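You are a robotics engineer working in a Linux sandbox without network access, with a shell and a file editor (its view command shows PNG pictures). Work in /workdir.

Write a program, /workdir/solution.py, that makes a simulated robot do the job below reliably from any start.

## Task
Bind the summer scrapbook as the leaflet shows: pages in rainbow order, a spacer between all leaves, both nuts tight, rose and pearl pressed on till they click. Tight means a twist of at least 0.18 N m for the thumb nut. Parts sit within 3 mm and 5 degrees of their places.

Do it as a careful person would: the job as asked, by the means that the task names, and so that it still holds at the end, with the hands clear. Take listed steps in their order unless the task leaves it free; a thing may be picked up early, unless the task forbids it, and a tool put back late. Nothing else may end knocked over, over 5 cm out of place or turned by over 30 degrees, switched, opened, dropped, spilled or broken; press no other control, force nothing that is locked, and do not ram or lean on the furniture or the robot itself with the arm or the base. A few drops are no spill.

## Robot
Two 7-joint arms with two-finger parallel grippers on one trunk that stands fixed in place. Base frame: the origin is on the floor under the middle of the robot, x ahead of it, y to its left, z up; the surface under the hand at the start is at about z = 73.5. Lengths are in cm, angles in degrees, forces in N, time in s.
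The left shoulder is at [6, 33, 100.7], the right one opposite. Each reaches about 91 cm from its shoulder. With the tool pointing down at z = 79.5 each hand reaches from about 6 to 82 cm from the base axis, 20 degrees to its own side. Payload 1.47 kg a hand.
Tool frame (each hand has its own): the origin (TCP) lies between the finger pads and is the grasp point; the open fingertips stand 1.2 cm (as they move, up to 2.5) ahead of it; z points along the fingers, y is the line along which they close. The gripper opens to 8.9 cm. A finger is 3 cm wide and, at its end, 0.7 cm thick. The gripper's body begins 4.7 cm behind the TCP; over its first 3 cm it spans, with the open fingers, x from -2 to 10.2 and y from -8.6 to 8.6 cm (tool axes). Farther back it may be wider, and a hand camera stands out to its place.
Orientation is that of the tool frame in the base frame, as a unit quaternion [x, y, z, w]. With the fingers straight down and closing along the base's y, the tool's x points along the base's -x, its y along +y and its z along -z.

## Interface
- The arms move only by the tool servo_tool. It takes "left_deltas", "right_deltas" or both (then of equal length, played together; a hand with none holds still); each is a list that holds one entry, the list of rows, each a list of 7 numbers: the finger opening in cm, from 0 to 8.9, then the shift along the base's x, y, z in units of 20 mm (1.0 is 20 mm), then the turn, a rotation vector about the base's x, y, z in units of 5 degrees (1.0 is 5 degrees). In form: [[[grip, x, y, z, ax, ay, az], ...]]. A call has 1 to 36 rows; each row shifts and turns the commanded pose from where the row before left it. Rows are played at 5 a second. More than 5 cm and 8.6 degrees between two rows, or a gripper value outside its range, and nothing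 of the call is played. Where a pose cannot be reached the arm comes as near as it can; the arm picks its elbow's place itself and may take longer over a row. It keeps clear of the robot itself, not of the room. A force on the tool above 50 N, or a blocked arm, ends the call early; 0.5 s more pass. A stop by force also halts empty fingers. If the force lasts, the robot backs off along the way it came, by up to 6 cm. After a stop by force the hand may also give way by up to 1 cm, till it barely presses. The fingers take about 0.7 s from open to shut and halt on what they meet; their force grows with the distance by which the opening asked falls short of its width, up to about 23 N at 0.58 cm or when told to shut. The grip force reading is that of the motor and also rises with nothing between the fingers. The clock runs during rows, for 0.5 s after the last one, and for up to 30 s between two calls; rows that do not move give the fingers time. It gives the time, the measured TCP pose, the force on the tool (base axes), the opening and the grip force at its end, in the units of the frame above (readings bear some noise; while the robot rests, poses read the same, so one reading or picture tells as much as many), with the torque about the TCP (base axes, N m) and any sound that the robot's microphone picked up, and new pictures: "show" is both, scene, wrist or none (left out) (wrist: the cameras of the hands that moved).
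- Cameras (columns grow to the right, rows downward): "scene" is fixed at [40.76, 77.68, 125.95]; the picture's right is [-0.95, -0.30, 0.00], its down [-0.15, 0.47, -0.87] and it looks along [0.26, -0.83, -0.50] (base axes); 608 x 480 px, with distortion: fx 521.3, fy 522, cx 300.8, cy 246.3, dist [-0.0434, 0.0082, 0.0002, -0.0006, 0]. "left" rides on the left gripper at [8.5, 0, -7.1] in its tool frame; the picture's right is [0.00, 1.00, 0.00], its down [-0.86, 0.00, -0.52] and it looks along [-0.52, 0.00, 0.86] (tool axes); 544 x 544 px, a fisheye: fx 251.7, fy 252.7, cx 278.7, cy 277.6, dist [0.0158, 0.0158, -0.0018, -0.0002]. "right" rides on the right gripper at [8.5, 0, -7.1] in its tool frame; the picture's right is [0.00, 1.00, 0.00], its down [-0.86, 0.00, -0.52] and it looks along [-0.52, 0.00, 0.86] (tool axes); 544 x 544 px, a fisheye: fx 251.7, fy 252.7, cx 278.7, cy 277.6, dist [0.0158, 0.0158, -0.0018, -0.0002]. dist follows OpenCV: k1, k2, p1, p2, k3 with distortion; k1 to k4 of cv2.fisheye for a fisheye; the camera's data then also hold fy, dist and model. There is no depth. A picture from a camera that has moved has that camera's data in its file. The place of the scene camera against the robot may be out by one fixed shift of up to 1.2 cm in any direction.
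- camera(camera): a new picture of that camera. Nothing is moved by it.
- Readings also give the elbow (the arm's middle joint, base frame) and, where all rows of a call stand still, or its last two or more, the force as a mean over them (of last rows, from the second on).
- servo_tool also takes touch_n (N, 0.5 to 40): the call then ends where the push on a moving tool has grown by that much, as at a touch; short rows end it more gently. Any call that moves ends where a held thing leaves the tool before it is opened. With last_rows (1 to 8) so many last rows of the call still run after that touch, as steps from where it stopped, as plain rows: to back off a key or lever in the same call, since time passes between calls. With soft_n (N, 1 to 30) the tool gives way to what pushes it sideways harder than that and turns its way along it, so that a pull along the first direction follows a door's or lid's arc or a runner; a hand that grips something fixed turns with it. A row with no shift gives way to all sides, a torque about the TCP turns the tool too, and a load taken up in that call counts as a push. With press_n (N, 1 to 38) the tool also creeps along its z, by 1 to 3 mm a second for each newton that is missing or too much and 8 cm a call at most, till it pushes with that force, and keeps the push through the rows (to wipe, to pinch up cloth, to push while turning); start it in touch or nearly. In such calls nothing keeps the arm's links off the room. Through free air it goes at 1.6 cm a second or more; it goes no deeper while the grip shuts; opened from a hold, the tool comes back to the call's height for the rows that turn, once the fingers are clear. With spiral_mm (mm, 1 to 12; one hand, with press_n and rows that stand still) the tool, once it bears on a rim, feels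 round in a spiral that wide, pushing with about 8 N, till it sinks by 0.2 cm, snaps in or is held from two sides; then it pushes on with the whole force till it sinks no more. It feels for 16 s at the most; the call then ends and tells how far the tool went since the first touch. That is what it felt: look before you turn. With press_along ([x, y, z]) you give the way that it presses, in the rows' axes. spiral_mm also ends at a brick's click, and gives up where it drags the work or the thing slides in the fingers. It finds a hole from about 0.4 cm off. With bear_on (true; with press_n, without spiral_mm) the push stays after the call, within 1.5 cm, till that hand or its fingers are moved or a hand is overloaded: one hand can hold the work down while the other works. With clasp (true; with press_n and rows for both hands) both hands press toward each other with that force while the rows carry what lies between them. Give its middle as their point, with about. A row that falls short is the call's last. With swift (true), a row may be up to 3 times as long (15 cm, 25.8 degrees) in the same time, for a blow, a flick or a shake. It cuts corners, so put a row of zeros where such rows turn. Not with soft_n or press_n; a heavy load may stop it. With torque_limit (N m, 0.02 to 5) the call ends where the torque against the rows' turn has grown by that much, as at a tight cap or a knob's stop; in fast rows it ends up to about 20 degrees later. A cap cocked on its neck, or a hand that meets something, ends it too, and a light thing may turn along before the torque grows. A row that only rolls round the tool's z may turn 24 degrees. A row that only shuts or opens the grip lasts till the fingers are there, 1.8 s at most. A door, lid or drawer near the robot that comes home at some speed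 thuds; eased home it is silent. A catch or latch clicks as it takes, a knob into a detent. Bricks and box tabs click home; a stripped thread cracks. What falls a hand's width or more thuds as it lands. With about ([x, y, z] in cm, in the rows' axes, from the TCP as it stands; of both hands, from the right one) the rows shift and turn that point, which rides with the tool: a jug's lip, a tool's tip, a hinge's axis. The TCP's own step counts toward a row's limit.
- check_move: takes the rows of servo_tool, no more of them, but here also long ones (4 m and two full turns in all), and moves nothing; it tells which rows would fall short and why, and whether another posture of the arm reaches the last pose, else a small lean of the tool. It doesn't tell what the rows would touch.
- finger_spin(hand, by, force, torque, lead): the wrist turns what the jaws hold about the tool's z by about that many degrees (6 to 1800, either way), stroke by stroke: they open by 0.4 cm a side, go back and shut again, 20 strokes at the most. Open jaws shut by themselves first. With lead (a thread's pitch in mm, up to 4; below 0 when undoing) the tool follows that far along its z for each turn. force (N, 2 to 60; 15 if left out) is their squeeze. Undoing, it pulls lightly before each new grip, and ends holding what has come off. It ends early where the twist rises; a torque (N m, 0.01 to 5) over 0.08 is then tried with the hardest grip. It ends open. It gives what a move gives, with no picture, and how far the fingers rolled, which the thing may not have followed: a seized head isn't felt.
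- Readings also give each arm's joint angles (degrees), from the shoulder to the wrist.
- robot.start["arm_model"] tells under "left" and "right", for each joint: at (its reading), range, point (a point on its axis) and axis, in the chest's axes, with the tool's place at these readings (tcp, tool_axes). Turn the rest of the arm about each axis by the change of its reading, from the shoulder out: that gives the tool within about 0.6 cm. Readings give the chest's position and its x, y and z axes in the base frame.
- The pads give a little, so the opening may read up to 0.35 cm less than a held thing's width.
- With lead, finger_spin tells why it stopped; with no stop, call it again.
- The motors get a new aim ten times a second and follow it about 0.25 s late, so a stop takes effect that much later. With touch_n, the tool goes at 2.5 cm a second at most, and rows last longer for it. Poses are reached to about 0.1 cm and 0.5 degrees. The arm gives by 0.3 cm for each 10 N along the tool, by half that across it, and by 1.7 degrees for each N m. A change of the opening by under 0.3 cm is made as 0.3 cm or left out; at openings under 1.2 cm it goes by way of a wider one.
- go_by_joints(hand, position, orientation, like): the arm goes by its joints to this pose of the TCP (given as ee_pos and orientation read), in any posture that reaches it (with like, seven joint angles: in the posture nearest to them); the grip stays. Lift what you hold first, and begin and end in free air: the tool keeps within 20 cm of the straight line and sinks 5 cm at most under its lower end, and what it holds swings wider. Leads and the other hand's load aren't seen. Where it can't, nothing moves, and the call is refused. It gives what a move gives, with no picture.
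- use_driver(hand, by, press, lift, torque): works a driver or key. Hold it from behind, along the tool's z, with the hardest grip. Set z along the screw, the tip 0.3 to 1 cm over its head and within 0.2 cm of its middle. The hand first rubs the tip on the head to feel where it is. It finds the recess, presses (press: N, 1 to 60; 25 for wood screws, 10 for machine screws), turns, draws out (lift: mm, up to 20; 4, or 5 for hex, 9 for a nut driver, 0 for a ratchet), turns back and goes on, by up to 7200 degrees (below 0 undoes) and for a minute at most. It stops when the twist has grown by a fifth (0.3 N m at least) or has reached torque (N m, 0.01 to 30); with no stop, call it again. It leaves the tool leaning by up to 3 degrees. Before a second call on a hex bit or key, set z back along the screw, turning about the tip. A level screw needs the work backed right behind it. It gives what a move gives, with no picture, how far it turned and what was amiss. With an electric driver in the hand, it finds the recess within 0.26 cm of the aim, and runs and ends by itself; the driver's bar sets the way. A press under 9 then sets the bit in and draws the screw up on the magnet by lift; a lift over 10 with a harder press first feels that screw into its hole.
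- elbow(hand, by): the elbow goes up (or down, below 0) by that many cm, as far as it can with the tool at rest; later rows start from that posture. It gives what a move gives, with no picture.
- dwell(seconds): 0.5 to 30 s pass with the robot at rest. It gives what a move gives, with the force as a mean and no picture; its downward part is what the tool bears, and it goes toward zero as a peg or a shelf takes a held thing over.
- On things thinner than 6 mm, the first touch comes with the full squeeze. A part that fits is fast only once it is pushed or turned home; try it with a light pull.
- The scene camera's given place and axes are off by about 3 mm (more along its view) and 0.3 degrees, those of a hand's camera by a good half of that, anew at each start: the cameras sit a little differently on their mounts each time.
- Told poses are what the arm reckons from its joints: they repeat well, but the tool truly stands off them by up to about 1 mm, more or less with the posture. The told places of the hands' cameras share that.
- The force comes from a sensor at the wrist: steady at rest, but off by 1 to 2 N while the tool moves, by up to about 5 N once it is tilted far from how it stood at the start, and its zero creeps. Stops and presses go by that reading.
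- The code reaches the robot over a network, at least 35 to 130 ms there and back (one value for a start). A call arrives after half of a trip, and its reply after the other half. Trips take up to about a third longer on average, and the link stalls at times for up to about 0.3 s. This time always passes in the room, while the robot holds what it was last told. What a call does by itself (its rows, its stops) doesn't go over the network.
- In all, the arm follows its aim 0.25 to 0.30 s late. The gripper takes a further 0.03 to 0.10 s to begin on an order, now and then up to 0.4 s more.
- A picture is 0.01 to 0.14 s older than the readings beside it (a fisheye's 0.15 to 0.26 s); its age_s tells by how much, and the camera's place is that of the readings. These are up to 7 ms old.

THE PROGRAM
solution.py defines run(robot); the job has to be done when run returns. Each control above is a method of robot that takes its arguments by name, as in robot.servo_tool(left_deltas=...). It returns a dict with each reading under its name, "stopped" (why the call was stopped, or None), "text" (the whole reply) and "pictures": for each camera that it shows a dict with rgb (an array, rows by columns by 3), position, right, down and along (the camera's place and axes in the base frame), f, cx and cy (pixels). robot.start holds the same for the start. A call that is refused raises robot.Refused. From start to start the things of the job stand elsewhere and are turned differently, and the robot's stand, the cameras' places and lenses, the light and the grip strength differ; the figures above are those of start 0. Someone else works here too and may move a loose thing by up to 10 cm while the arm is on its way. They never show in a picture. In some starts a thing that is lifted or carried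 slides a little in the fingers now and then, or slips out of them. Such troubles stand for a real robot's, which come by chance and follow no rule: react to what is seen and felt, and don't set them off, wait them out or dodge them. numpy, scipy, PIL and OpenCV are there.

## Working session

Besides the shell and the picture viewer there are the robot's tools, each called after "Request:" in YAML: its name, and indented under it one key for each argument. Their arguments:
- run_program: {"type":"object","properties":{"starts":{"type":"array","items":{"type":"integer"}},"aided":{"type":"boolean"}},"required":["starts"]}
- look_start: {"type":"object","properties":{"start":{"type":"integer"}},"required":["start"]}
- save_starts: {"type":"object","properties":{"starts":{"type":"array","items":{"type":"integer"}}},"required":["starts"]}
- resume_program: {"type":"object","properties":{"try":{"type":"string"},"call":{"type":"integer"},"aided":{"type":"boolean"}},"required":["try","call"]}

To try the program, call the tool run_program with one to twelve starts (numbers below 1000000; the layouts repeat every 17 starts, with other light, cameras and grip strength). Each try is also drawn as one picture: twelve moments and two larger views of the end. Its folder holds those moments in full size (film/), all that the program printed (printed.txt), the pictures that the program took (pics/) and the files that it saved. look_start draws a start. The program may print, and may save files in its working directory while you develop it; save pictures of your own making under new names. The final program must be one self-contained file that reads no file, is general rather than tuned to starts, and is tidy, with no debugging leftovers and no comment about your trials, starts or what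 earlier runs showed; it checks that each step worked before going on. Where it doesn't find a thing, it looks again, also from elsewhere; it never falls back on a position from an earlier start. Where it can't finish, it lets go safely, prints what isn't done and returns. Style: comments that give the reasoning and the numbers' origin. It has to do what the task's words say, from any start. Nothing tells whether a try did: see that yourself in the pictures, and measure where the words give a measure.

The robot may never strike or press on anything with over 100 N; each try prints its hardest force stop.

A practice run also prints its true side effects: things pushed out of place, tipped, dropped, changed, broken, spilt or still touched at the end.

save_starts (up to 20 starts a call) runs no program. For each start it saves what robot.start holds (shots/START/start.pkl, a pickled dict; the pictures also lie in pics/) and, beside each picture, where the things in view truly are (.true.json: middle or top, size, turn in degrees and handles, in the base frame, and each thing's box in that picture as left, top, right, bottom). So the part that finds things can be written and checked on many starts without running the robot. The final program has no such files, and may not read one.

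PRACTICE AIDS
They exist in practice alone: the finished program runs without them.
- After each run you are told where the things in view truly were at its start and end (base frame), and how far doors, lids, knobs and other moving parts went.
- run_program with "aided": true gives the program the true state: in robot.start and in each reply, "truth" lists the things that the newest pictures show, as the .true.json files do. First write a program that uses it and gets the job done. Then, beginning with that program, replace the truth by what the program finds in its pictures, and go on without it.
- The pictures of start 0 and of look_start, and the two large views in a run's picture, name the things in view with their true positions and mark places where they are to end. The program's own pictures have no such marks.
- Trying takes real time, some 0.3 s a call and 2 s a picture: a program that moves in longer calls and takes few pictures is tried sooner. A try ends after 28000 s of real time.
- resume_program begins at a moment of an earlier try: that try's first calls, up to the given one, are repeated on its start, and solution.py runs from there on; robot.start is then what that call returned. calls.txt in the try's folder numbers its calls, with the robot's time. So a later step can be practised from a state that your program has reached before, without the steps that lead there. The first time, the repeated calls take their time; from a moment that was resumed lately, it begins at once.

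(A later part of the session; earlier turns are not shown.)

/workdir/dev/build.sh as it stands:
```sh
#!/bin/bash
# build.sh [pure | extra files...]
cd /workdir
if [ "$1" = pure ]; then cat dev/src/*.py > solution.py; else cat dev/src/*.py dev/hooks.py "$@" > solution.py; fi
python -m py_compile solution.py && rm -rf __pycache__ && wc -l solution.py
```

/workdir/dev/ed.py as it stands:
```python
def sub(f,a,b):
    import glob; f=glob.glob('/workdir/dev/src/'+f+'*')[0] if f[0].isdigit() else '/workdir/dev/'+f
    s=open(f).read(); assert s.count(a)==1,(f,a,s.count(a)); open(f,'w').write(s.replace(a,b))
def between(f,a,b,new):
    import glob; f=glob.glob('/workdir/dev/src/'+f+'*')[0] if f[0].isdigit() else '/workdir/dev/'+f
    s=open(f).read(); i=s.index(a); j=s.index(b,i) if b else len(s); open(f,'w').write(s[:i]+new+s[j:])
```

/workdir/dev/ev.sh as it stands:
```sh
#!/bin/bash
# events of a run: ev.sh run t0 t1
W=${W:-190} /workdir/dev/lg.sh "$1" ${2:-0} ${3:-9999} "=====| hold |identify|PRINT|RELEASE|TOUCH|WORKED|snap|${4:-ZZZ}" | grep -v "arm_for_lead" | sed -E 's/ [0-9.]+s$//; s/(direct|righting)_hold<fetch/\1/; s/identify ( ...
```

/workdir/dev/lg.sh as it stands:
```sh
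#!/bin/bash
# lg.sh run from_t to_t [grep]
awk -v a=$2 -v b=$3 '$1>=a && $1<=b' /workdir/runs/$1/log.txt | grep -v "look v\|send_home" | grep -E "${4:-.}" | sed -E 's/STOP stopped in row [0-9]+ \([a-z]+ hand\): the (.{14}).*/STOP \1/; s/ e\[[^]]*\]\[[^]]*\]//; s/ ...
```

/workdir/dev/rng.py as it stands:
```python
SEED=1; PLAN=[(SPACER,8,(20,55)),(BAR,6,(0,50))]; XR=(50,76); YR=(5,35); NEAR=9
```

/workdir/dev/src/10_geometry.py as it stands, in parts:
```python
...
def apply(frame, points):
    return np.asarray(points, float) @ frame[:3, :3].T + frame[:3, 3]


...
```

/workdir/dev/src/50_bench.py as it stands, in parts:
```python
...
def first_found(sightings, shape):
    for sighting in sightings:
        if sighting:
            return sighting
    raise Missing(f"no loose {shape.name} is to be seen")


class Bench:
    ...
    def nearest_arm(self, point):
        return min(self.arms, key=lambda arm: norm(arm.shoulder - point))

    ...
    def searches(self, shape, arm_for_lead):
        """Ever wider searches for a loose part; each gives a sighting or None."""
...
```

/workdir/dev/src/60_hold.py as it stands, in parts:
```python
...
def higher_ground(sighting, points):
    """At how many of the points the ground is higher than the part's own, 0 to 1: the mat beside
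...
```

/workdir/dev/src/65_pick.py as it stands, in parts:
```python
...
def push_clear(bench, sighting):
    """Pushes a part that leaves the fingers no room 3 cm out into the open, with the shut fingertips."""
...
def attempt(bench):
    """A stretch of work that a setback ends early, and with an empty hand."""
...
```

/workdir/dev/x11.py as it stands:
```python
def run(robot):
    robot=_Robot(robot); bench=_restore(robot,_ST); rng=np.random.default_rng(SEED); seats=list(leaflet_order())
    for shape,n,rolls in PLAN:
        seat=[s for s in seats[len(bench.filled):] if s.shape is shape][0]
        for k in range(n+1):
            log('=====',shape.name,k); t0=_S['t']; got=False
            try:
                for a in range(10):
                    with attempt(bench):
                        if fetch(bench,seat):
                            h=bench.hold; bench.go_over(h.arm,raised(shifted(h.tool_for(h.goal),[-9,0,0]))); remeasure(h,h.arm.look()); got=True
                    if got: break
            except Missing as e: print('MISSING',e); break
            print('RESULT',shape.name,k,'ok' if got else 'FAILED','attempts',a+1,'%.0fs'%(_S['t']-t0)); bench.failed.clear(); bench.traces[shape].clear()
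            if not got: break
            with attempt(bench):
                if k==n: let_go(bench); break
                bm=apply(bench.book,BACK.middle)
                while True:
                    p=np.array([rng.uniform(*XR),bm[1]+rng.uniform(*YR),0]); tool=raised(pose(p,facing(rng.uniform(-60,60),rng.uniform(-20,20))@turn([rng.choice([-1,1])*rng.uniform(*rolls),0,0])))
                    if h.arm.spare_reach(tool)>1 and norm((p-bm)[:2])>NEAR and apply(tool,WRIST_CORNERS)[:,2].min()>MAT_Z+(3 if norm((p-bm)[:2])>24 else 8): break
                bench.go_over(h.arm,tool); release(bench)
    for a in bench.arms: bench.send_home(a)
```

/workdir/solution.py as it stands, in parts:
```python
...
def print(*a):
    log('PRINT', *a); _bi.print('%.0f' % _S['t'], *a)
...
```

Request:
resume_program:
  try: "038_start67"
  call: 322

```text
start 67: the program ran to its end; ended at 1813 s after 702 calls; force stops 0; side effects: al spacer6 on the floor; picture: runs/039_start67/film.png
truly, at the start (base frame, cm): spacer strip middle [72.5, 29.1, 75.5], turned -90.0 degrees; scrapbook page middle [58.5, 23.6, 75.7], turned -90.0 degrees; spacer strip middle [72.5, 25.5, 75.5], turned -90.0 degrees; scrapbook page middle [58.5, -25.4, 75.7], turned -90.0 degrees; spacer strip middle [72.5, 21.9, 75.5], turned -90.0 degrees; scrapbook page middle [58.5, 7.6, 75.7], turned -90.0 degrees; spacer strip middle [72.5, 18.3, 75.5], turned -90.0 degrees; scrapbook page middle [58.5, -41.4, 75.7], turned -90.0 degrees; spacer strip middle [72.5, -38.9, 75.5], turned -90.0 degrees; scrapbook page middle [58.0, -8.9, 75.7], turned -90.0 degrees; spacer strip middle [72.5, -42.5, 75.5], turned -90.0 degrees; scrapbook page middle [71.3, 7.6, 75.7], turned -90.0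 degrees; spacer strip middle [72.5, -46.1, 75.5], turned -90.0 degrees; scrapbook front cover middle [71.3, -25.0, 75.9], turned -90.0 degrees; binding bar middle [72.5, -35.3, 75.4], turned -90.0 degrees; thumb nut middle [81.5, 21.5, 75.1], turned -90.0 degrees
truly, at the end (base frame, cm): scrapbook page middle [71.3, -8.9, 75.8], turned -90.0 degrees; spacer strip middle [71.2, -3.0, 75.9], turned -90.0 degrees; scrapbook page middle [71.3, -8.9, 76.6], turned -90.0 degrees; spacer strip middle [71.2, -3.0, 76.7], turned -90.0 degrees; scrapbook page middle [71.3, -8.8, 77.4], turned -90.0 degrees; spacer strip middle [71.3, -3.0, 77.5], turned -90.0 degrees; scrapbook page middle [71.3, -8.9, 78.2], turned -90.0 degrees; spacer strip middle [71.2, -3.0, 78.3], turned -90.0 degrees; scrapbook page middle [71.3, -8.9, 79.0], turned -90.0 degrees; spacer strip middle [71.3, -3.0, 79.1], turned -90.0 degrees; scrapbook page middle [71.3, -8.8, 79.8], turned -90.0 degrees; spacer strip middle [42.9, 22.8, 0.3], turned 131.0 degrees; scrapbook front cover middle [71.3, -25.0, 75.9], turned -90.0 degrees; binding bar middle [64.1, 9.6, 75.2], turned 56.0 degrees; thumb nut middle [81.5, 21.5, 75.1], turned -90.0 degrees; thumb nut middle [81.5, 16.5, 75.1], turned -90.0 degrees
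681 RESULT spacer 0 ok attempts 1 681s
764 RESULT spacer 1 ok attempts 2 78s
806 RESULT spacer 2 ok attempts 1 36s
890 RESULT spacer 3 ok attempts 2 78s
1245 MISSING no loose spacer is to be seen
1268 RESULT binding bar 0 ok attempts 1 23s
1312 the right hand did not arrive: stopped in row 7 (right hand): the held thing left the tool; the commanded pose is now the measured one
1354 RESULT binding bar 1 ok attempts 2 80s
1428 the left hand did not arrive: stopped in row 7 (left hand): the held thing left the tool; the commanded pose is now the measured one
1453 the fingers missed the binding bar
1565 RESULT binding bar 2 ok attempts 5 206s
1605 RESULT binding bar 3 ok attempts 1 35s
1681 RESULT binding bar 4 ok attempts 2 71s
1711 the left hand did not arrive: it fell short
1750 RESULT binding bar 5 ok attempts 2 64s
1791 RESULT binding bar 6 ok attempts 1 35s
```

```bash
cd /workdir/dev; W=200 ./ev.sh 039_start67 680 935 "<grip" | grep -v "None$"; echo; W=200 ./ev.sh 039_start67 1245 1800 "<grip" | grep -v "None$" | grep -v "gap 2.2"
```

```text
 680.6 PRINT RESULT spacer 0 ok attempts 1
 683.3 RELEASE spacer [-17.41 29.81 5.08 41.41 18.2 -3.05] [0.3 0.1 -0.2]
 684.5 #24 R command<grip [54.14 25.68 86.77] rv[41.7 13.7] yaw 1.9 F [0.0, -0.1, -0.1] Tz 0.0 gap 2.21 0.1 
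 685.9 ===== spacer 1
 701.6 id spacer v7 [52.7 27.5 75. ] FOUND [52.66 27.63 75.36] t16 s0.98 w0.98 m0.83
 701.6 hold direct spacer right w 1.60 cost 50.8+0.4 CRAMPED from [51.34 27.51 77.01] [0. -19. 8.] to [70.4 -2.89 82.24] [0. -3. 0.] tilt 16>0
 701.6 hold righting spacer left w 1.63 cost 9.4+0.4 from [49.81 27.18 76.05] [-0. 0. 9.] to [62.6 15.42 76.44] [0. 16. 9.] tilt 16>0
 719.0 #42 L command<grip [49.8 27.16 76.07] rv[0.5 0. ] yaw 8.7 F [0.5, -0.3, 0.3] Tz -0.02 gap 1.6 19.5 
 732.9 RELEASE spacer [-0.02 -0.02 0.87 0.11 -0.07 0.04] [0.4 -0.1 0.4]
 734.1 #48 L command<grip [62.58 15.4 77.33] rv[0.5 15.6] yaw 9.1 F [1.0, 0.2, 0.3] Tz -0.02 gap 2.21 0.1 
 745.7 id spacer v13 [65.1 16. 75.1] FOUND [65.08 15.97 75.09] t0 s1.00 w1.00 m0.97
 745.7 hold direct spacer left w 1.60 cost 10.8+1.4 from [64.7 15.91 77.18] [1. -9. 9.] to [70.84 -2.89 82.37] [0. -9. 0.] tilt 0>0
 760.1 #64 L command<grip [64.71 15.91 77.19] rv[1.4 -9. ] yaw 8.9 F [0.3, -0.2, 0.7] Tz 0.0 gap 1.6 19.0 
 764.1 PRINT RESULT spacer 1 ok attempts 2
 767.4 RELEASE spacer [-20.13 19.58 4.69 25.77 15.61 44.17] [0.7 -0.1 -0.2]
 768.6 #69 L command<grip [51.64 15.81 86.76] rv[23.8 16.9] yaw 42.2 F [0.6, -0.1, -0.1] Tz 0.02 gap 2.21 0.0 
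 770.0 ===== spacer 2
 781.0 id spacer v20 [49.7 16.1 74.2] FOUND [49.63 16.15 74.38] t13 s0.95 w0.91 m0.81
 781.0 hold direct spacer right w 1.60 cost 3.9+0.8 from [49.1 16.08 76.27] [2. -15. 44.] to [71.1 -2.88 82.24] [0. -3. 0.] tilt 13>0
 801.8 #87 R command<grip [49.07 16.08 76.31] rv[2.1 -14.8] yaw 44.5 F [-1.1, 0.1, 1.2] Tz 0.01 gap 1.6 18.3 
 806.0 PRINT RESULT spacer 2 ok attempts 1
 809.1 RELEASE spacer [-18.22 24.74 4.86 -23.37 -22.38 37.01] [-0.4 -0.4 0.5]
 810.3 #92 R command<grip [52.07 22.25 86.78] rv[-12.6 -30.6] yaw 43.2 F [-0.4, -0.5, 0.6] Tz 0.06 gap 2.21 0.1 {'heard': 'thud'} 
 811.7 ===== spacer 3
 828.8 id spacer v27 [53.7 21.6 75.1] FOUND [53.67 21.59 75.1 ] t1 s0.98 w0.97 m0.87
 828.8 hold direct spacer right w 1.60 cost 47.4+0.4 CRAMPED from [53.99 21.89 77.12] [4. -4. 42.] to [71.67 -2.88 82.31] [0. -6. 0.] tilt 0>0
 828.8 hold righting spacer left w 1.60 cost 15.1+0.2 from [56.55 24.22 77. ] [0. 0. 42.] to [69.32 15.91 76.9 ] [-0. 0. -3.] tilt 0>0
 843.7 #110 L command<grip [56.53 24.24 77.01] rv[-0.3 0.2] yaw 42.5 F [0.8, 0.0, 0.1] Tz -0.01 gap 1.6 20.2 
 860.1 RELEASE spacer [0.02 -0.01 0.07 -0.03 0.05 -0.21] [0.8 -0.1 0.9]
 861.3 #116 L command<grip [69.3 15.84 76.98] rv[-0.1 0.5] yaw -2.8 F [0.4, -1.7, 0.1] Tz -0.02 gap 2.21 0.0 
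 872.3 id spacer v33 [65.4 16.1 75.1] FOUND [65.39 16.09 75.08] t0 s1.00 w1.00 m0.98
 872.3 hold direct spacer left w 1.60 cost 10.6+1.4 from [65. 16.1 77.16] [-0. -9. -3.] to [70.84 -2.89 82.37] [0. -9. 0.] tilt 0>0
 885.8 #132 L command<grip [65.04 16.17 77.19] rv[-0.6 -8.9] yaw -2.4 F [0.7, 0.0, 0.2] Tz -0.02 gap 1.6 19.4 
 889.9 PRINT RESULT spacer 3 ok attempts 2
 892.5 RELEASE spacer [-20.21 18.16 4.74 -27.57 -11.18 19.83] [0.9 0. 0.3]
 893.7 #137 L command<grip [50.18 15.98 86.74] rv[-21.7 -24.5] yaw 26.6 F [0.9, 0.1, 0.5] Tz -0.06 gap 2.21 0.1 {'heard': 'thud, thud'} 
 895.1 ===== spacer 4

1245.2 PRINT MISSING no loose spacer is to be seen
1245.2 ===== binding bar 0
1254.1 hold direct binding bar right w 1.60 cost 3.9+0.8 from [72.37 -35.29 77.67] [-0. -3. -0.] to [71.1 -2.88 82.94] [0. -3. 0.] tilt 0>0
1263.7 #367 R command<grip [72.38 -35.33 77.7 ] rv[0.1 -2.9] yaw -0.1 F [-0.2, 1.1, 0.5] Tz 0.0 gap 1.6 20.0 
1268.3 PRINT RESULT binding bar 0 ok attempts 1
1271.3 RELEASE binding bar [-15.54 19.7 4.1 27.86 -7.66 39.57] [-0.1 0.8 -0.4]
1274.0 ===== binding bar 1
1290.7 id binding bar v145 [56.1 16.4 74.7] FOUND [56.18 16.35 74.91] t0 s1.00 w1.00 m0.89
1290.7 hold direct binding bar right w 1.60 cost 4.1+0.8 from [56.07 16.28 76.87] [2. -3. 32.] to [71.1 -2.88 82.94] [0. -3. 0.] tilt 0>0
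1309.6 #392 R command<grip [56. 16.3 77.04] rv[1.6 -2.8] yaw 32.1 F [-1.2, 1.9, 2.2] Tz 0.04 gap 1.6 17.8 
1311.5 PRINT the right hand did not arrive: stopped in row 7 (right hand): the held thing left the tool; the commanded pose is now the measured one
1311.5 RELEASE binding bar [-15.08 19.28 3.77 -0.11 -0.12 31.24] [-0.3 0.7 0.8]
1312.7 #394 R command<grip [55.96 16.3 86.86] rv[1.5 -2.8] yaw 31.9 F [-0.1, 0.5, 0.6] Tz 0.01 gap 2.16 0.0 
1330.7 id binding bar v151 [56.1 16.4 74.7] FOUND [56.04 16.38 74.86] t2 s1.00 w1.00 m0.88
1330.7 hold direct binding bar right w 1.60 cost 4.1+0.8 from [55.93 16.31 76.81] [2. -3. 32.] to [71.1 -2.88 82.94] [0. -3. 0.] tilt 0>0
1350.0 #414 R command<grip [55.85 16.3 77.04] rv[1.6 -2.6] yaw 32.2 F [-0.2, 0.9, 0.8] Tz 0.0 gap 1.6 22.4 
1354.1 PRINT RESULT binding bar 1 ok attempts 2
1356.7 RELEASE binding bar [-11.38 15.63 3.91 6.64 -19.77 -33.86] [-0.2 0.9 -0.5]
1359.3 ===== binding bar 2
1376.7 id binding bar v158 [59.9 13. 75.5] FOUND [60. 13. 75.54] t13 s0.99 w0.99 m0.88
1376.7 hold direct binding bar left w 1.60 cost 49.6+1.4 CRAMPED from [59.71 13.7 77.52] [-18. -7. -34.] to [70.84 -2.89 83.07] [0. -9. 0.] tilt 13>0
1376.7 hold righting binding bar left w 1.65 cost 13.9+0.3 from [63.18 10.78 77.4 ] [0. -0. -34.] to [68.66 13.91 76.14] [13. -1. -34.] tilt 13>0
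1389.0 #437 L command<grip [63.14 10.78 77.36] rv[0.5 -0. ] yaw -34.2 F [1.1, 0.1, 0.3] Tz 0.01 gap 1.63 19.1 
1402.0 RELEASE binding bar [0.03 -0.02 1.25 0.27 0.06 0.02] [1.1 -0.1 1. ]
1414.8 id binding bar v164 [65.6 16.6 74.6] FOUND [65.69 16.54 74.89] t4 s0.99 w0.98 m0.87
1414.8 hold direct binding bar left w 1.60 cost 10.7+1.4 from [65.44 16.88 76.97] [-8. -5. -35.] to [70.84 -2.89 83.07] [0. -9. 0.] tilt 4>0
1426.8 #459 L command<grip [65.41 16.83 77.18] rv[-5.5 -7.5] yaw -35.0 F [1.2, 0.6, 0.8] Tz -0.02 gap 1.6 19.8 
1428.5 PRINT the left hand did not arrive: stopped in row 7 (left hand): the held thing left the tool; the commanded pose is now the measured one
1428.5 RELEASE binding bar [-5.6 19.36 3.43 -0. -0.12 -35.35] [0.5 0.2 -0.2]
1429.7 #461 L command<grip [65.34 16.7 86.74] rv[-5.5 -7.6] yaw -35.0 F [0.9, 0.0, 0.2] Tz -0.02 gap 2.16 0.1 
1440.4 id binding bar v170 [64.8 17.2 75.1] FOUND [64.76 17.08 75.25] t36 s0.97 w0.95 m0.72
1440.4 hold NONE direct
1440.4 hold righting binding bar left w 1.53 cost 3.3+0.4 from [64.82 17.18 76.95] [0. -0. -31.] to [66.21 24.58 76.39] [-23. 14. -31.] tilt 36>9
1452.9 #477 L command<grip [64.82 17.18 76.96] rv[0.2 -0.1] yaw -30.7 F [1.2, -0.2, 0.3] Tz 0.0 gap 0.67 0.8 
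1452.9 PRINT the fingers missed the binding bar
1452.9 RELEASE binding bar [-1. -6.75 0.34 23.31 -13.87 0.09] [1.2 -0.2 0.3]
1454.2 #478 L command<grip [64.83 17.18 76.97] rv[0.1 -0.1] yaw -30.7 F [1.5, 0.2, 0.5] Tz 0.01 gap 2.08 0.1 
1498.4 id binding bar v191 [64.8 17. 75.5] FOUND [64.76 17.13 75.06] t77 s0.83 w0.43 m0.43
1509.5 id binding bar v196 [64.8 17.1 75.1] FOUND [64.8 16.98 75.38] t76 s0.74 w0.60 m0.27
1509.5 hold NONE direct
1509.5 hold righting binding bar left w 0.77 cost 65.0+0.4 from [67.48 15.62 76.94] [-0. -0. -31.] to [68.59 23.48 76.57] [-24. 14. -31.] tilt 76>48
1521.0 #534 L command<grip [67.53 15.6 76.95] rv[-0.6 0.2] yaw -30.9 F [1.0, 0.2, 0.3] Tz 0.01 gap 0.4 24.9 
1536.2 RELEASE binding bar [0.07 0.03 0.36 0.36 -0.12 0.17] [1.3 0.4 0.7]
1537.4 #540 L command<grip [68.67 23.53 77.04] rv[-24.2 14.2] yaw -30.5 F [1.7, -0.1, 2.5] Tz -0.07 gap 1.41 0.1 
1549.2 id binding bar v202 [65.8 24.5 75.4] FOUND [65.81 24.48 75.28] t6 s1.00 w1.00 m0.93
1549.2 hold direct binding bar left w 1.60 cost 10.7+1.4 from [65.62 24.51 77.39] [-0. -4. -26.] to [70.84 -2.89 83.07] [0. -9. 0.] tilt 6>0
1560.9 #556 L command<grip [65.66 24.49 77.45] rv[-0.4 -3.7] yaw -26.5 F [0.9, 0.3, 1.2] Tz 0.0 gap 1.6 20.0 
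1565.3 PRINT RESULT binding bar 2 ok attempts 5
1567.8 RELEASE binding bar [-14.31 1.33 3.67 -6.89 0.38 -30.29] [1. 0.2 -0.2]
1570.4 ===== binding bar 3
1587.5 id binding bar v209 [57.1 -1.4 74.9] FOUND [57.06 -1.37 74.85] t1 s1.00 w0.99 m0.85
1587.5 hold direct binding bar right w 1.60 cost 4.8+0.8 from [56.94 -1.32 76.81] [-1. -3. -23.] to [71.1 -2.88 82.94] [0. -3. 0.] tilt 0>0
1601.1 #579 R command<grip [57. -1.31 77.03] rv[-1. -2.7] yaw -22.8 F [-0.4, 1.2, 1.0] Tz 0.0 gap 1.6 20.2 
1605.0 PRINT RESULT binding bar 3 ok attempts 1
1607.6 RELEASE binding bar [-11.85 13.09 3.99 28.23 9.41 19.35] [-0.3 1.6 -0.1]
1610.2 ===== binding bar 4
1625.5 id binding bar v216 [59.5 7. 74.9] FOUND [59.49 6.99 74.87] t0 s1.00 w1.00 m0.85
1625.5 hold direct binding bar right w 1.60 cost 40.4+0.8 CRAMPED from [59.36 6.98 76.82] [0. -3. 2.] to [71.1 -2.88 82.94] [0. -3. 0.] tilt 0>0
1625.5 hold righting binding bar left w 1.60 cost 22.1+0.3 from [63.38 7.13 76.97] [0. -0. 2.] to [69.13 16.38 76.9 ] [0. -0. 2.] tilt 0>0
1639.0 #602 L command<grip [63.36 7.17 77.03] rv[0. -0.] yaw 2.3 F [0.9, 0.2, 0.5] Tz -0.01 gap 1.6 21.1 
1652.8 RELEASE binding bar [0.02 -0.01 0.78 0. -0. -0.05] [1.1 0.3 1.5]
1664.8 id binding bar v222 [65.3 16.3 74.6] FOUND [65.34 16.21 74.88] t1 s1.00 w1.00 m0.89
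1664.8 hold direct binding bar left w 1.60 cost 10.7+1.4 from [64.95 16.19 76.96] [0. -9. 2.] to [70.84 -2.89 83.07] [0. -9. 0.] tilt 0>0
1677.3 #624 L command<grip [64.93 16.22 77.16] rv[0.4 -8.8] yaw 2.3 F [1.4, -0.3, 0.9] Tz 0.01 gap 1.6 20.6 
1681.4 PRINT RESULT binding bar 4 ok attempts 2
1683.8 RELEASE binding bar [0.67 21.54 3.53 6.91 10.14 -16.05] [1.2 0.4 -0.1]
1686.5 ===== binding bar 5
1695.4 id binding bar v229 [71.7 19.2 75.4] FOUND [71.65 19.19 75.71] t20 s0.99 w0.98 m0.86
1695.4 hold direct binding bar left w 1.60 cost 44.4+1.4 CRAMPED from [71.29 20.03 77.63] [-23. -8. -21.] to [70.84 -2.89 83.07] [0. -9. 0.] tilt 20>0
1695.4 hold righting binding bar left w 1.64 cost 9.1+0.1 from [74.4 18.06 77.59] [-0. 0. -21.] to [66.9 14.24 76.19] [20. -0. -21.] tilt 20>0
1708.3 #645 L command<grip [74.44 18.02 77.72] rv[0.5 -0.1] yaw -21.2 F [1.6, 1.3, 2.7] Tz 0.0 gap 1.63 20.3 
1710.9 PRINT the left hand did not arrive: it fell short
1721.7 RELEASE binding bar [-0.05 0.03 0.98 -1.64 -0.01 0.01] [1.2 0.2 0.8]
1733.8 id binding bar v235 [64.2 16.2 74.8] FOUND [64.26 16.2 74.82] t0 s1.00 w1.00 m0.88
1733.8 hold direct binding bar left w 1.60 cost 10.4+1.4 from [63.9 16.34 76.91] [-3. -8. -20.] to [70.84 -2.89 83.07] [0. -9. 0.] tilt 0>0
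1746.3 #668 L command<grip [63.87 16.31 77.17] rv[-2.9 -8.6] yaw -19.9 F [0.7, -0.2, 1.1] Tz -0.01 gap 1.6 20.5 
1750.4 PRINT RESULT binding bar 5 ok attempts 2
1753.2 RELEASE binding bar [-16.52 7.12 3.75 -25.7 21.45 -21.94] [1.5 0.4 -0.1]
1756.0 ===== binding bar 6
1765.4 id binding bar v242 [54.1 6.4 75.1] FOUND [54.07 6.48 75.36] t16 s0.95 w0.93 m0.82
1765.4 hold direct binding bar right w 1.60 cost 40.6+0.8 CRAMPED from [53.98 7.09 77.22] [-18. -2. -33.] to [71.1 -2.88 82.94] [0. -3. 0.] tilt 16>0
1765.4 hold righting binding bar left w 1.65 cost 35.4+0.3 CRAMPED from [54.04 6.43 76.86] [0. -0. -32.] to [65.28 16.02 76.23] [16. -1. -32.] tilt 16>0
1786.8 #691 R command<grip [53.96 7.23 77.58] rv[-18.5 -1.3] yaw -31.3 F [-0.4, 1.5, 0.1] Tz 0.05 gap 1.6 18.1 
1790.9 PRINT RESULT binding bar 6 ok attempts 1
```

```bash
cd /workdir/runs; ls -l --time-style=full-iso 039_start67/v000.pkl 039_start67/v100.pkl 039_start67/v240.pkl 039_start67/log.txt 038_start*/log.txt 038_start*/v000.pkl | cut -c30-; nproc; uptime; df -h /workdir | tail -1
```

```text
25 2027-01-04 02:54:43.677144377 +0000 038_start59/log.txt
69 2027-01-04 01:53:17.562038641 +0000 038_start59/v000.pkl
77 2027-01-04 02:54:42.705957139 +0000 038_start60/log.txt
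59 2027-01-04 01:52:58.570208233 +0000 038_start60/v000.pkl
90 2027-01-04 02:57:07.029149616 +0000 038_start61/log.txt
05 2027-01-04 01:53:16.277316217 +0000 038_start61/v000.pkl
10 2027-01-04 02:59:21.065706547 +0000 038_start65/log.txt
53 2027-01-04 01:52:57.086781031 +0000 038_start65/v000.pkl
47 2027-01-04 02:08:24.609042804 +0000 038_start66/log.txt
73 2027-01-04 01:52:57.135272138 +0000 038_start66/v000.pkl
35 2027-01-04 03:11:20.540523373 +0000 038_start67/log.txt
03 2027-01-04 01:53:17.912919970 +0000 038_start67/v000.pkl
54 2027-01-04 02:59:18.869320858 +0000 038_start72/log.txt
06 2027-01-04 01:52:58.554775864 +0000 038_start72/v000.pkl
97 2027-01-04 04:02:11.646590653 +0000 039_start67/log.txt
74 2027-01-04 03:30:47.521051366 +0000 039_start67/v000.pkl
17 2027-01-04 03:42:23.863310491 +0000 039_start67/v100.pkl
83 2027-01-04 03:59:47.178646374 +0000 039_start67/v240.pkl
2
 04:03:45 up  7:44,  0 users,  load average: 0.34, 0.09, 0.05
/dev/vda        252G  4.3G   77G   6% /
```

```bash
cd /workdir/dev; python - <<'E'
from ed import *
sub('x11.py','''                    with attempt(bench):
                        if fetch''','''                    with attempt(bench):
                        if PUSH and a==0 and k:
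                            s=first_found(bench.searches(shape,lambda l:bench.nearest_arm(l.middle)),shape)
                            if higher_ground(s,apply(s.frame,shape.halo))>0.05: push_clear(bench,s)
                        if fetch''')
E
echo "SEED=2; PUSH=True; PLAN=[(PEARL,4,(0,8)),(ROSE,4,(0,8)),(NUT,5,(0,8))]; XR=(55,72); YR=(-5,35); NEAR=8" > rng.py; ./build.sh dev/stx.py dev/rng.py dev/x11.py
```

```text
1827 solution.py
```

Request:
resume_program:
  try: "038_start67"
  call: 322

```text
start 67: the program ran to its end; ended at 2508 s after 1068 calls; force stops 0; side effects: none; picture: runs/040_start67/film.png
truly, at the start (base frame, cm): spacer strip middle [72.5, 29.1, 75.5], turned -90.0 degrees; scrapbook page middle [58.5, 23.6, 75.7], turned -90.0 degrees; spacer strip middle [72.5, 25.5, 75.5], turned -90.0 degrees; scrapbook page middle [58.5, -25.4, 75.7], turned -90.0 degrees; spacer strip middle [72.5, 21.9, 75.5], turned -90.0 degrees; scrapbook page middle [58.5, 7.6, 75.7], turned -90.0 degrees; spacer strip middle [72.5, 18.3, 75.5], turned -90.0 degrees; scrapbook page middle [58.5, -41.4, 75.7], turned -90.0 degrees; spacer strip middle [72.5, -38.9, 75.5], turned -90.0 degrees; scrapbook page middle [58.0, -8.9, 75.7], turned -90.0 degrees; spacer strip middle [72.5, -42.5, 75.5], turned -90.0 degrees; scrapbook page middle [71.3, 7.6, 75.7], turned -90.0 degrees; spacer strip middle [72.5, -46.1, 75.5], turned -90.0 degrees; scrapbook front cover middle [71.3, -25.0, 75.9], turned -90.0 degrees; binding bar middle [72.5, -35.3, 75.4], turned -90.0 degrees; thumb nut middle [81.5, 21.5, 75.1], turned -90.0 degrees
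truly, at the end (base frame, cm): scrapbook page middle [71.3, -8.9, 75.8], turned -90.0 degrees; scrapbook page middle [71.3, -8.9, 76.6], turned -90.0 degrees; scrapbook page middle [71.3, -8.8, 77.4], turned -90.0 degrees; scrapbook page middle [71.3, -8.9, 78.2], turned -90.0 degrees; scrapbook page middle [71.3, -8.9, 79.0], turned -90.0 degrees; spacer strip middle [71.3, -3.0, 79.1], turned -90.0 degrees; scrapbook page middle [71.3, -8.8, 79.8], turned -89.0 degrees; spacer strip middle [72.5, -46.1, 75.5], turned -90.0 degrees; scrapbook front cover middle [71.3, -25.0, 75.9], turned -90.0 degrees; binding bar middle [72.5, -35.3, 75.4], turned -90.0 degrees; thumb nut middle [70.6, 41.2, 75.0], turned 76.0 degrees; thumb nut middle [62.1, 8.5, 75.1], turned -123.0 degrees; rose stud middle [59.1, 16.3, 75.1], turned -172.0 degrees; pearl stud middle [66.4, 2.8, 75.1], turned -103.0 degrees; blue shorts middle [69.7, 53.5, 76.7], its own corners (two of the hem, then the upper outer ends) [[65.2, 54.8, 73.6], [66.5, 42.1, 73.6], [77.4, 41.7, 74.1], [79.8, 54.7, 73.8]], the middle of its top edge [72.3, 45.7, 73.6], 19% lying open
677 RESULT pearl 0 ok attempts 1 677s
722 RESULT pearl 1 ok attempts 1 40s
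890 RESULT pearl 2 ok attempts 3 162s
1064 RESULT pearl 3 ok attempts 3 170s
1123 RESULT pearl 4 ok attempts 1 53s
1168 RESULT rose 0 ok attempts 1 27s
1247 RESULT rose 1 ok attempts 1 73s
1402 RESULT rose 2 ok attempts 3 150s
1404 the left hand did not arrive: stopped in row 9 (left hand): the held thing left the tool; the commanded pose is now the measured one
1444 the left hand did not arrive: stopped in row 5 (left hand): the held thing left the tool; the commanded pose is now the measured one
1491 RESULT rose 3 ok attempts 2 84s
1645 RESULT rose 4 ok attempts 2 149s
1697 RESULT thumb nut 0 ok attempts 1 34s
1767 RESULT thumb nut 1 ok attempts 1 64s
1984 RESULT thumb nut 2 ok attempts 4 212s
1986 the right hand did not arrive: stopped in row 7 (right hand): the held thing left the tool; the commanded pose is now the measured one
2173 RESULT thumb nut 3 ok attempts 2 184s
2270 RESULT thumb nut 4 ok attempts 2 92s
2440 the right hand did not arrive: stopped in row 7 (right hand): the held thing left the tool; the commanded pose is now the measured one
2484 RESULT thumb nut 5 ok attempts 4 209s
```

```bash
cd /workdir/dev; W=175 ./ev.sh 040_start67 680 2600 "<push_clear" | grep -v "None$\|RELEASE\|=====" | sed -E 's/ v[0-9]+ \[[^]]*\] FOUND//; s/ w [0-9.]+ cost//; s/stopped in row.*left the tool.*/SLIP/; s/ Tz.*gap [0-9.]+ [0-9.]+//'
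```

```text
 691.2 id pearl [58.69 -2.55 75.2 ] t0 s0.96 w0.96 m0.88
 702.0 id pearl [58.7 -2.56 75.19] t0 s0.96 w0.96 m0.88
 702.0 hold direct pearl right 1.0+0.0 from [58.7 -2.57 77.14] [-0. 0. 90.] to [68.49 -12.32 83.33] [0. 0. 15.] tilt 0>0
 721.9 PRINT RESULT pearl 1 ok attempts 1
 737.6 id pearl [59.63 -7.68 75.07] t178 s0.98 w0.96 m0.69
 749.0 id pearl [59.59 -7.69 75.1 ] t178 s0.97 w0.94 m0.67
 749.0 hold righting pearl right 403.8+9.4 CRAMPED from [59.49 -7.64 77.4 ] [-11. -21. 153.] to [54.83 -0.9 76.2 ] [47. -24. 63.] tilt 178>101
 805.5 id pearl [55.77 0.68 75.73] t91 s0.95 w0.95 m0.29
 805.5 hold righting pearl right 25.9+9.7 from [56.17 1.48 77.25] [0. 0. 63.] to [59.71 15.31 77.36] [48. -24. 63.] tilt 91>37
 864.7 id pearl [59.56 15.35 75.21] t1 s0.96 w0.96 m0.90
 864.7 hold direct pearl right 4.3+0.0 from [59.47 15.26 77.22] [2. -2. 45.] to [68.36 -12.35 83.4 ] [1. -3. 15.] tilt 0>0
 889.6 PRINT RESULT pearl 2 ok attempts 3
 909.5 id pearl [57.58 -0.44 75.12] t179 s1.00 w0.99 m0.71
 920.9 id pearl [57.58 -0.45 75.09] t179 s1.00 w1.00 m0.77
 931.3 id pearl [57.58 -0.46 75.12] t179 s0.99 w0.98 m0.71
 942.2 id pearl [57.58 -0.45 75.07] t180 s1.00 w0.99 m0.74
 942.2 hold righting pearl left 376.7+9.4 from [58.49 -0.02 77.36] [-10. 22. 25.] to [60.67 8.99 77.05] [-18. -50. -20.] tilt 180>102
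 989.7 id pearl [62.08 8.32 75.87] t60 s0.79 w0.79 m0.54
 989.7 id pearl [62.08 8.32 75.87] t59 s0.79 w0.79 m0.54
 989.7 hold righting pearl left 12.3+0.0 from [62.95 8.09 77.36] [-0. -0. -15.] to [60.01 15.59 77.35] [-9. -33. -15.] tilt 59>25
1038.1 id pearl [59.17 15.83 75.2 ] t1 s0.93 w0.93 m0.87
1038.1 hold direct pearl right 4.4+0.0 from [59.08 15.74 77.22] [2. -2. 45.] to [68.36 -12.35 83.4 ] [1. -3. 15.] tilt 0>0
1064.2 PRINT RESULT pearl 3 ok attempts 3
1085.0 id pearl [66.42 2.78 75.2 ] t1 s0.98 w0.98 m0.91
1096.4 id pearl [66.42 2.77 75.21] t2 s1.00 w1.00 m0.93
1096.4 hold direct pearl right 3.8+0.0 from [66.39 2.64 77.22] [3. -1. 75.] to [68.36 -12.35 83.4 ] [1. -3. 15.] tilt 0>0
1122.9 PRINT RESULT pearl 4 ok attempts 1
1150.8 id rose [80.96 -24.34 75.3 ] t4 s0.91 w0.91 m0.82
1150.8 hold direct rose right 12.0+0.1 from [80.58 -24.34 77.34] [0. -9. -0.] to [68.08 -8.07 83.53] [2. -9. 15.] tilt 0>0
1167.9 PRINT RESULT rose 0 ok attempts 1
1184.1 id rose [57.42 -9.95 75.25] t4 s0.87 w0.87 m0.79
1184.1 hold push_clear<run rose right 120.6+0.9 CRAMPED from [55.03 -9.34 76.92] [-0. 0. 76.] to [58.42 -10.2 76.92] [-0. 0. 76.] tilt 4>4
1184.1 hold push_clear<run rose left 58.2+0.6 CRAMPED from [55.03 -10.62 76.92] [-0. 0. -74.] to [58.4 -9.67 76.92] [-0. 0. -74.] tilt 4>4
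1184.1 hold push_clear<run rose right 77.6+0.4 CRAMPED from [55.13 -12.29 76.92] [-0. 0. 46.] to [57.57 -9.79 76.92] [-0. 0. 46.] tilt 4>4
1184.1 hold push_clear<run rose left 95.5+0.4 CRAMPED from [56.81 -12.35 76.92] [-0. 0. -14.] to [57.67 -8.96 76.92] [-0. 0. -14.] tilt 4>4
1184.1 hold push_clear<run rose right 87.0+0.2 CRAMPED from [58.09 -12.33 76.92] [-0. 0. 16.] to [57.14 -8.96 76.92] [-0. 0. 16.] tilt 4>4
1184.1 hold push_clear<run rose right 84.9+0.3 CRAMPED from [59.19 -11.67 76.92] [-0. 0. 46.] to [56.68 -9.22 76.92] [-0. 0. 46.] tilt 4>4
1184.1 hold push_clear<run rose right 112.1+0.8 CRAMPED from [59.8 -10.55 76.92] [-0. 0. 76.] to [56.41 -9.69 76.92] [-0. 0. 76.] tilt 4>4
1184.1 hold push_clear<run rose right 122.6+0.1 from [60.54 -9.07 76.92] [0. 0. 16.] to [57.17 -10.02 76.92] [0. 0. 16.] tilt 4>4
1184.1 hold push_clear<run rose left 92.2+1.6 from [59.68 -7.63 76.92] [-0. 0. -134.] to [57.23 -10.14 76.92] [-0. 0. -134.] tilt 4>4
1184.1 hold push_clear<run rose left 101.5+0.4 CRAMPED from [58.02 -7.59 76.92] [-0. 0. -14.] to [57.16 -10.98 76.92] [-0. 0. -14.] tilt 4>4
1184.1 hold push_clear<run rose right 104.5+0.1 CRAMPED from [56.76 -7.6 76.92] [0. 0. 16.] to [57.71 -10.97 76.92] [0. 0. 16.] tilt 4>4
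1184.1 hold push_clear<run rose left 87.1+0.1 from [55.09 -7.67 76.92] [0. 0. -44.] to [57.6 -10.12 76.92] [0. 0. -44.] tilt 4>4
1204.7 #322 L command<push_clear [58.42 -9.58 77.83] rv[-0.1 -0.1] yaw -74.2 F [0.7, 0.3, 0.1] 
1223.1 id rose [60.16 -9.25 75.27] t2 s0.89 w0.89 m0.81
1223.1 hold direct rose left 18.7+0.1 from [59.97 -8.5 77.48] [-17. -5. -75.] to [67.79 -7.59 83.67] [-9. -16. -30.] tilt 0>0
1246.8 PRINT RESULT rose 1 ok attempts 1
1260.6 id rose [66.03 15.5 75.11] t180 s0.99 w0.97 m0.92
1271.1 id rose [66.03 15.5 75.12] t179 s1.00 w1.00 m0.94
1281.1 id rose [66.02 15.5 75.1 ] t179 s0.98 w0.97 m0.92
1291.7 id rose [66.01 15.51 75.13] t179 s0.99 w0.98 m0.93
1291.7 hold righting rose left 427.2+0.7 from [65.29 15.75 77.39] [-13. -40. -18.] to [61.67 16.34 77.23] [-12. 24. 27.] tilt 179>110
1336.4 id rose [60.56 15.55 75.65] t89 s0.86 w0.82 m0.47
1336.4 hold righting rose left 23.7+9.0 from [60.56 15.55 77.14] [-0. 0. -153.] to [62.93 18.16 76.61] [-16. -50. -18.] tilt 89>37
1384.3 id rose [63.02 17.74 75.33] t4 s0.91 w0.91 m0.82
1384.3 hold direct rose left 9.3+0.1 from [62.67 17.93 77.34] [-5. -8. -30.] to [68.12 -7.78 83.53] [-4. -8. -30.] tilt 0>0
1401.5 PRINT RESULT rose 2 ok attempts 3
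1404.0 PRINT the left hand did not arrive: SLIP
1416.4 id rose [63.09 23.39 75.28] t0 s0.89 w0.89 m0.80
1427.1 id rose [63.07 23.39 75.28] t3 s0.91 w0.91 m0.80
1427.1 hold direct rose left 9.5+0.1 from [62.7 23.28 77.34] [2. -9. 15.] to [68.12 -7.78 83.53] [-4. -8. -30.] tilt 0>0
1444.1 PRINT the left hand did not arrive: SLIP
1455.7 id rose [62.1 13.68 75.25] t3 s0.89 w0.89 m0.81
1466.5 id rose [62.11 13.64 75.29] t3 s0.87 w0.87 m0.79
1466.5 hold direct rose right 6.2+0.1 from [61.92 13.44 77.28] [4. -4. 45.] to [68.21 -8.04 83.47] [2. -6. 15.] tilt 0>0
1491.3 PRINT RESULT rose 3 ok attempts 2
1513.1 id rose [63.06 8.68 75.66] t90 s0.88 w0.86 m0.49
1523.7 id rose [63.01 8.7 75.64] t91 s0.92 w0.91 m0.49
1523.7 hold push_clear<run rose left 32.0+0.4 CRAMPED from [61.16 7.07 76.9 ] [-0. 0. -49.] to [63.78 9.39 76.9 ] [-0. 0. -49.] tilt 91>91
1523.7 hold push_clear<run rose left 23.9+0.1 from [62.22 6.36 76.9 ] [-0. 0. -19.] to [63.34 9.68 76.9 ] [-0. 0. -19.] tilt 91>91
1523.7 hold push_clear<run rose right 38.3+2.9 from [63.6 5.75 76.9 ] [-0. 0. 101.] to [62.91 9.18 76.9 ] [-0. 0. 101.] tilt 91>91
1523.7 hold push_clear<run rose left 62.3+0.4 from [64.86 6.6 76.9 ] [-0. 0. -49.] to [62.54 9.23 76.9 ] [-0. 0. -49.] tilt 91>91
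1523.7 hold push_clear<run rose left 32.6+0.1 from [65.87 7.74 76.9 ] [-0. 0. -19.] to [62.56 8.85 76.9 ] [-0. 0. -19.] tilt 91>91
1523.7 hold push_clear<run rose left 5.1+0.6 from [66.23 9.35 76.9 ] [-0. 0. 11.] to [62.8 8.66 76.9 ] [-0. 0. 11.] tilt 91>91
1523.7 hold push_clear<run rose left 47.2+1.1 from [65.44 10.85 76.9 ] [-0. 0. 41.] to [62.82 8.54 76.9 ] [-0. 0. 41.] tilt 91>91
1523.7 hold push_clear<run rose left 63.0+1.4 from [64.09 11.92 76.9 ] [-0. 0. -109.] to [62.97 8.6 76.9 ] [-0. 0. -109.] tilt 91>91
1523.7 hold push_clear<run rose left 36.2+0.6 CRAMPED from [62.52 11.09 76.9 ] [-0. 0. 11.] to [63.22 7.66 76.9 ] [-0. 0. 11.] tilt 91>91
1523.7 hold push_clear<run rose right 38.4+1.7 CRAMPED from [61.68 10.21 76.9 ] [-0. 0. 41.] to [63.99 7.59 76.9 ] [-0. 0. 41.] tilt 91>91
1523.7 hold push_clear<run rose left 35.8+1.4 CRAMPED from [60.67 9.49 76.9 ] [-0. 0. -109.] to [63.99 8.37 76.9 ] [-0. 0. -109.] tilt 91>91
1523.7 hold push_clear<run rose left 5.2+0.6 from [59.68 8.03 76.9 ] [-0. 0. 11.] to [63.12 8.73 76.9 ] [-0. 0. 11.] tilt 91>91
1538.1 #531 L command<push_clear [62.77 8.68 76.9 ] rv[-0.1 0.1] yaw 11.5 F [0.9, 0.1, 0.0] 
1561.5 id rose [59.75 7.99 75.6 ] t85 s0.81 w0.79 m0.47
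1575.8 id rose [59.81 7.83 75.67] t88 s0.86 w0.83 m0.51
1575.8 hold righting rose left 20.5+6.8 from [59.81 7.83 77.15] [0. 0. -75.] to [59.1 16.14 76.73] [-24. -42. -30.] tilt 88>40
1619.7 id rose [59.16 16.31 75.25] t5 s0.93 w0.93 m0.84
1619.7 hold direct rose right 5.7+0.1 from [59.06 16.22 77.21] [2. -2. 45.] to [68.33 -8. 83.4 ] [1. -3. 15.] tilt 0>0
1644.9 PRINT RESULT rose 4 ok attempts 2
1679.6 id thumb nut [81.48 21.56 75.19] t3 s1.00 w1.00 m0.92
1679.6 hold direct thumb nut left 15.1+0.0 from [80.88 21.74 77.44] [-4. -14. -15.] to [73.67 -2.55 84.63] [-7. -13. -30.] tilt 0>0
1696.7 PRINT RESULT thumb nut 0 ok attempts 1
1713.3 id thumb nut [67.94 7.58 75.11] t178 s0.86 w0.57 m0.70
1724.5 id thumb nut [67.94 7.57 75.14] t178 s0.85 w0.55 m0.70
1735.0 id thumb nut [67.95 7.58 75.13] t178 s0.85 w0.54 m0.68
1735.0 id thumb nut [67.95 7.58 75.13] t178 s0.85 w0.54 m0.68
1735.0 id thumb nut [81.45 16.54 75.19] t2 s0.99 w0.99 m0.89
1749.6 id thumb nut [81.47 16.57 75.16] t1 s1.00 w1.00 m0.90
1749.6 hold direct thumb nut left 15.1+0.0 from [80.87 16.74 77.44] [-4. -14. -15.] to [73.67 -2.55 84.63] [-7. -13. -30.] tilt 0>0
1767.0 PRINT RESULT thumb nut 1 ok attempts 1
1781.8 id thumb nut [56.01 9.14 75.89] t95 s0.71 w0.41 m0.30
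1781.8 id thumb nut [67.89 7.59 75.09] t178 s0.87 w0.61 m0.67
1794.2 id thumb nut [67.92 7.57 75.15] t180 s0.86 w0.59 m0.72
1804.9 id thumb nut [67.92 7.57 75.08] t179 s0.89 w0.68 m0.69
1817.6 id thumb nut [67.94 7.57 75.09] t178 s0.86 w0.59 m0.73
1817.6 hold righting thumb nut left 439.3+10.2 from [68.13 7.39 77.18] [4. 4. -43.] to [61.45 8.97 77.09] [-37. -40. -43.] tilt 178>117
1861.5 id thumb nut [63.54 6.98 75.06] t179 s0.85 w0.55 m0.69
1861.5 id thumb nut [63.54 6.98 75.06] t179 s0.84 w0.53 m0.69
1861.5 id thumb nut [56.04 9.56 75.73] t93 s0.87 w0.87 m0.39
1861.5 hold righting thumb nut left 396.1+7.7 from [62.58 6.66 77.42] [8. -23. -161.] to [61.98 16.48 77.42] [-38. -33. -30.] tilt 179>106
1916.8 id thumb nut [63.07 15.81 75.74] t93 s0.84 w0.72 m0.41
1916.8 hold righting thumb nut left 23.6+9.0 from [63.07 15.81 77.22] [-0. 0. -35.] to [61.6 8.48 76.42] [-30. -43. -35.] tilt 93>40
1959.6 id thumb nut [62.2 8.16 75.16] t1 s1.00 w1.00 m0.90
1959.6 hold direct thumb nut right 9.2+0.1 from [61.86 7.98 77.34] [4. -8. 30.] to [73.89 -3.06 84.53] [5. -8. 30.] tilt 0>0
1983.7 PRINT RESULT thumb nut 2 ok attempts 4
1985.6 PRINT the right hand did not arrive: SLIP
2051.9 id thumb nut [55.79 9.43 75.72] t84 s0.78 w0.57 m0.28
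2051.9 hold push_clear<run thumb nut right 43.6+0.8 CRAMPED from [53.33 9.43 76.96] [0. 0. 90.] to [56.83 9.43 76.96] [0. 0. 90.] tilt 84>84
2051.9 hold push_clear<run thumb nut left 201.0+0.6 CRAMPED from [53.5 8.11 76.96] [0. 0. -60.] to [56.53 9.86 76.96] [0. 0. -60.] tilt 84>84
2051.9 hold push_clear<run thumb nut left 140.5+0.1 CRAMPED from [54.57 7.31 76.96] [0. 0. -30.] to [56.32 10.35 76.96] [0. 0. -30.] tilt 84>84
2051.9 hold push_clear<run thumb nut left 86.7+0.4 CRAMPED from [55.79 7.4 76.96] [0. 0. 0.] to [55.79 10.9 76.96] [0. 0. 0.] tilt 84>84
2051.9 hold push_clear<run thumb nut right 136.5+0.2 CRAMPED from [57.01 7.32 76.96] [0. 0. 30.] to [55.26 10.35 76.96] [0. 0. 30.] tilt 84>84
2051.9 hold push_clear<run thumb nut right 156.8+0.3 CRAMPED from [58.08 8.11 76.96] [0. 0. 60.] to [55.04 9.86 76.96] [0. 0. 60.] tilt 84>84
2051.9 hold push_clear<run thumb nut left 188.0+0.4 from [59.05 9.43 76.96] [0. 0. 0.] to [55.55 9.43 76.96] [0. 0. 0.] tilt 84>84
2051.9 hold push_clear<run thumb nut left 192.0+0.6 CRAMPED from [57.94 10.68 76.96] [0. 0. -60.] to [54.91 8.92 76.96] [0. 0. -60.] tilt 84>84
2051.9 hold push_clear<run thumb nut left 168.3+0.1 CRAMPED from [56.88 11.32 76.96] [0. 0. -30.] to [55.13 8.29 76.96] [0. 0. -30.] tilt 84>84
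2051.9 hold push_clear<run thumb nut left 139.1+0.4 CRAMPED from [55.79 11.4 76.96] [0. 0. 0.] to [55.79 7.9 76.96] [0. 0. 0.] tilt 84>84
2051.9 hold push_clear<run thumb nut right 134.2+0.2 CRAMPED from [54.7 11.32 76.96] [0. 0. 30.] to [56.45 8.29 76.96] [0. 0. 30.] tilt 84>84
2051.9 hold push_clear<run thumb nut right 70.9+0.3 CRAMPED from [53.63 10.67 76.96] [0. 0. 60.] to [56.66 8.93 76.96] [0. 0. 60.] tilt 84>84
2081.5 #844 R command<push_clear [53.99 9.42 78.25] rv[0.1 0.1] yaw 90.2 F [-0.5, 1.4, -0.6] STOP force on the t
2099.8 id thumb nut [56.96 9.48 75.79] t90 s0.83 w0.69 m0.32
2099.8 id thumb nut [56.13 7.25 75.81] t95 s0.87 w0.84 m0.34
2099.8 hold righting thumb nut left 41.8+1.0 from [56.11 7.59 77.71] [-30. -3. 95.] to [60.79 7.86 76.44] [3. -36. 5.] tilt 95>29
2148.8 id thumb nut [62.19 7.95 75.13] t1 s1.00 w1.00 m0.89
2148.8 hold direct thumb nut right 9.2+0.1 from [61.86 7.77 77.34] [4. -8. 30.] to [73.89 -3.06 84.53] [5. -8. 30.] tilt 0>0
2172.6 PRINT RESULT thumb nut 3 ok attempts 2
2186.8 id thumb nut [55.04 -7.66 75.11] t178 s0.87 w0.61 m0.64
2198.6 id thumb nut [55.05 -7.67 75.1 ] t178 s0.87 w0.60 m0.63
2198.6 hold righting thumb nut right 436.4+9.6 CRAMPED from [56.02 -7.95 77.45] [7. 23. -16.] to [54.07 -17.1 77.28] [-15. -51. -16.] tilt 178>101
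2241.3 id thumb nut [59.57 -15.64 75.16] t0 s1.00 w1.00 m0.89
2253.2 id thumb nut [59.58 -15.62 75.19] t1 s1.00 w1.00 m0.88
2253.2 hold direct thumb nut right 9.2+0.1 from [59.2 -15.72 77.34] [2. -9. 15.] to [73.89 -3.06 84.53] [5. -8. 30.] tilt 0>0
2269.6 PRINT RESULT thumb nut 4 ok attempts 2
2293.0 id thumb nut [56.66 0.66 75.11] t179 s0.85 w0.55 m0.68
2293.0 id thumb nut [56.65 0.66 75.11] t179 s0.85 w0.55 m0.67
2314.0 id thumb nut [56.67 0.7 75.12] t178 s0.83 w0.51 m0.63
2314.0 id thumb nut [56.67 0.69 75.12] t179 s0.83 w0.50 m0.63
2314.0 hold righting thumb nut left 371.0+9.2 from [57.49 1.29 77.46] [-14. 19. 36.] to [60.65 8.27 77.29] [-8. -52. -9.] tilt 178>101
2362.7 id thumb nut [57.09 9.54 75.77] t93 s0.91 w0.89 m0.40
2373.8 id thumb nut [57.06 9.47 75.79] t90 s0.89 w0.42 m0.37
2373.8 hold righting thumb nut left 26.5+9.4 from [57.01 8.57 77.27] [0. -0. -93.] to [61.88 8.45 77.09] [-40. -35. -48.] tilt 90>37
2418.7 id thumb nut [61.95 8.3 75.17] t1 s1.00 w1.00 m0.89
2418.7 hold direct thumb nut right 9.8+0.1 from [61.85 7.94 77.34] [9. -2. 75.] to [73.89 -3.06 84.53] [5. -8. 30.] tilt 0>0
2440.5 PRINT the right hand did not arrive: SLIP
2458.4 id thumb nut [62.01 8.35 75.15] t1 s1.00 w1.00 m0.90
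2458.4 hold direct thumb nut right 9.8+0.1 from [61.92 7.99 77.34] [9. -2. 75.] to [73.89 -3.06 84.53] [5. -8. 30.] tilt 0>0
2484.1 PRINT RESULT thumb nut 5 ok attempts 4
```

```bash
cd /workdir/dev; ./build.sh pure; awk 'length>120 {print FILENAME": "FNR": "length}' src/*.py; python -m pyflakes ../solution.py 2>&1 | head; python - <<'E'
import ast,re,collections
s=open('/workdir/solution.py').read(); t=ast.parse(s)
names=set()
for n in ast.walk(t):
    if isinstance(n,(ast.FunctionDef,ast.ClassDef)): names.add(n.name)
    if isinstance(n,ast.Name) and isinstance(n.ctx,ast.Store): names.add(n.id)
    if isinstance(n,ast.Attribute) and isinstance(n.ctx,ast.Store): names.add(n.attr)
    if isinstance(n,ast.alias): names.add(n.asname or n.name)
loads={n.id for n in ast.walk(t) if isinstance(n,ast.Name) and isinstance(n.ctx,ast.Load)}|{n.attr for n in ast.walk(t) if isinstance(n,ast.Attribute) and isinstance(n.ctx,ast.Load)}
print(sorted(names-loads))
E
```

```text
1694 solution.py
src/50_bench.py: 128: 121
src/60_hold.py: 126: 122
python3.13: No module named pyflakes
['_', '__init__', 'wrapped']
```

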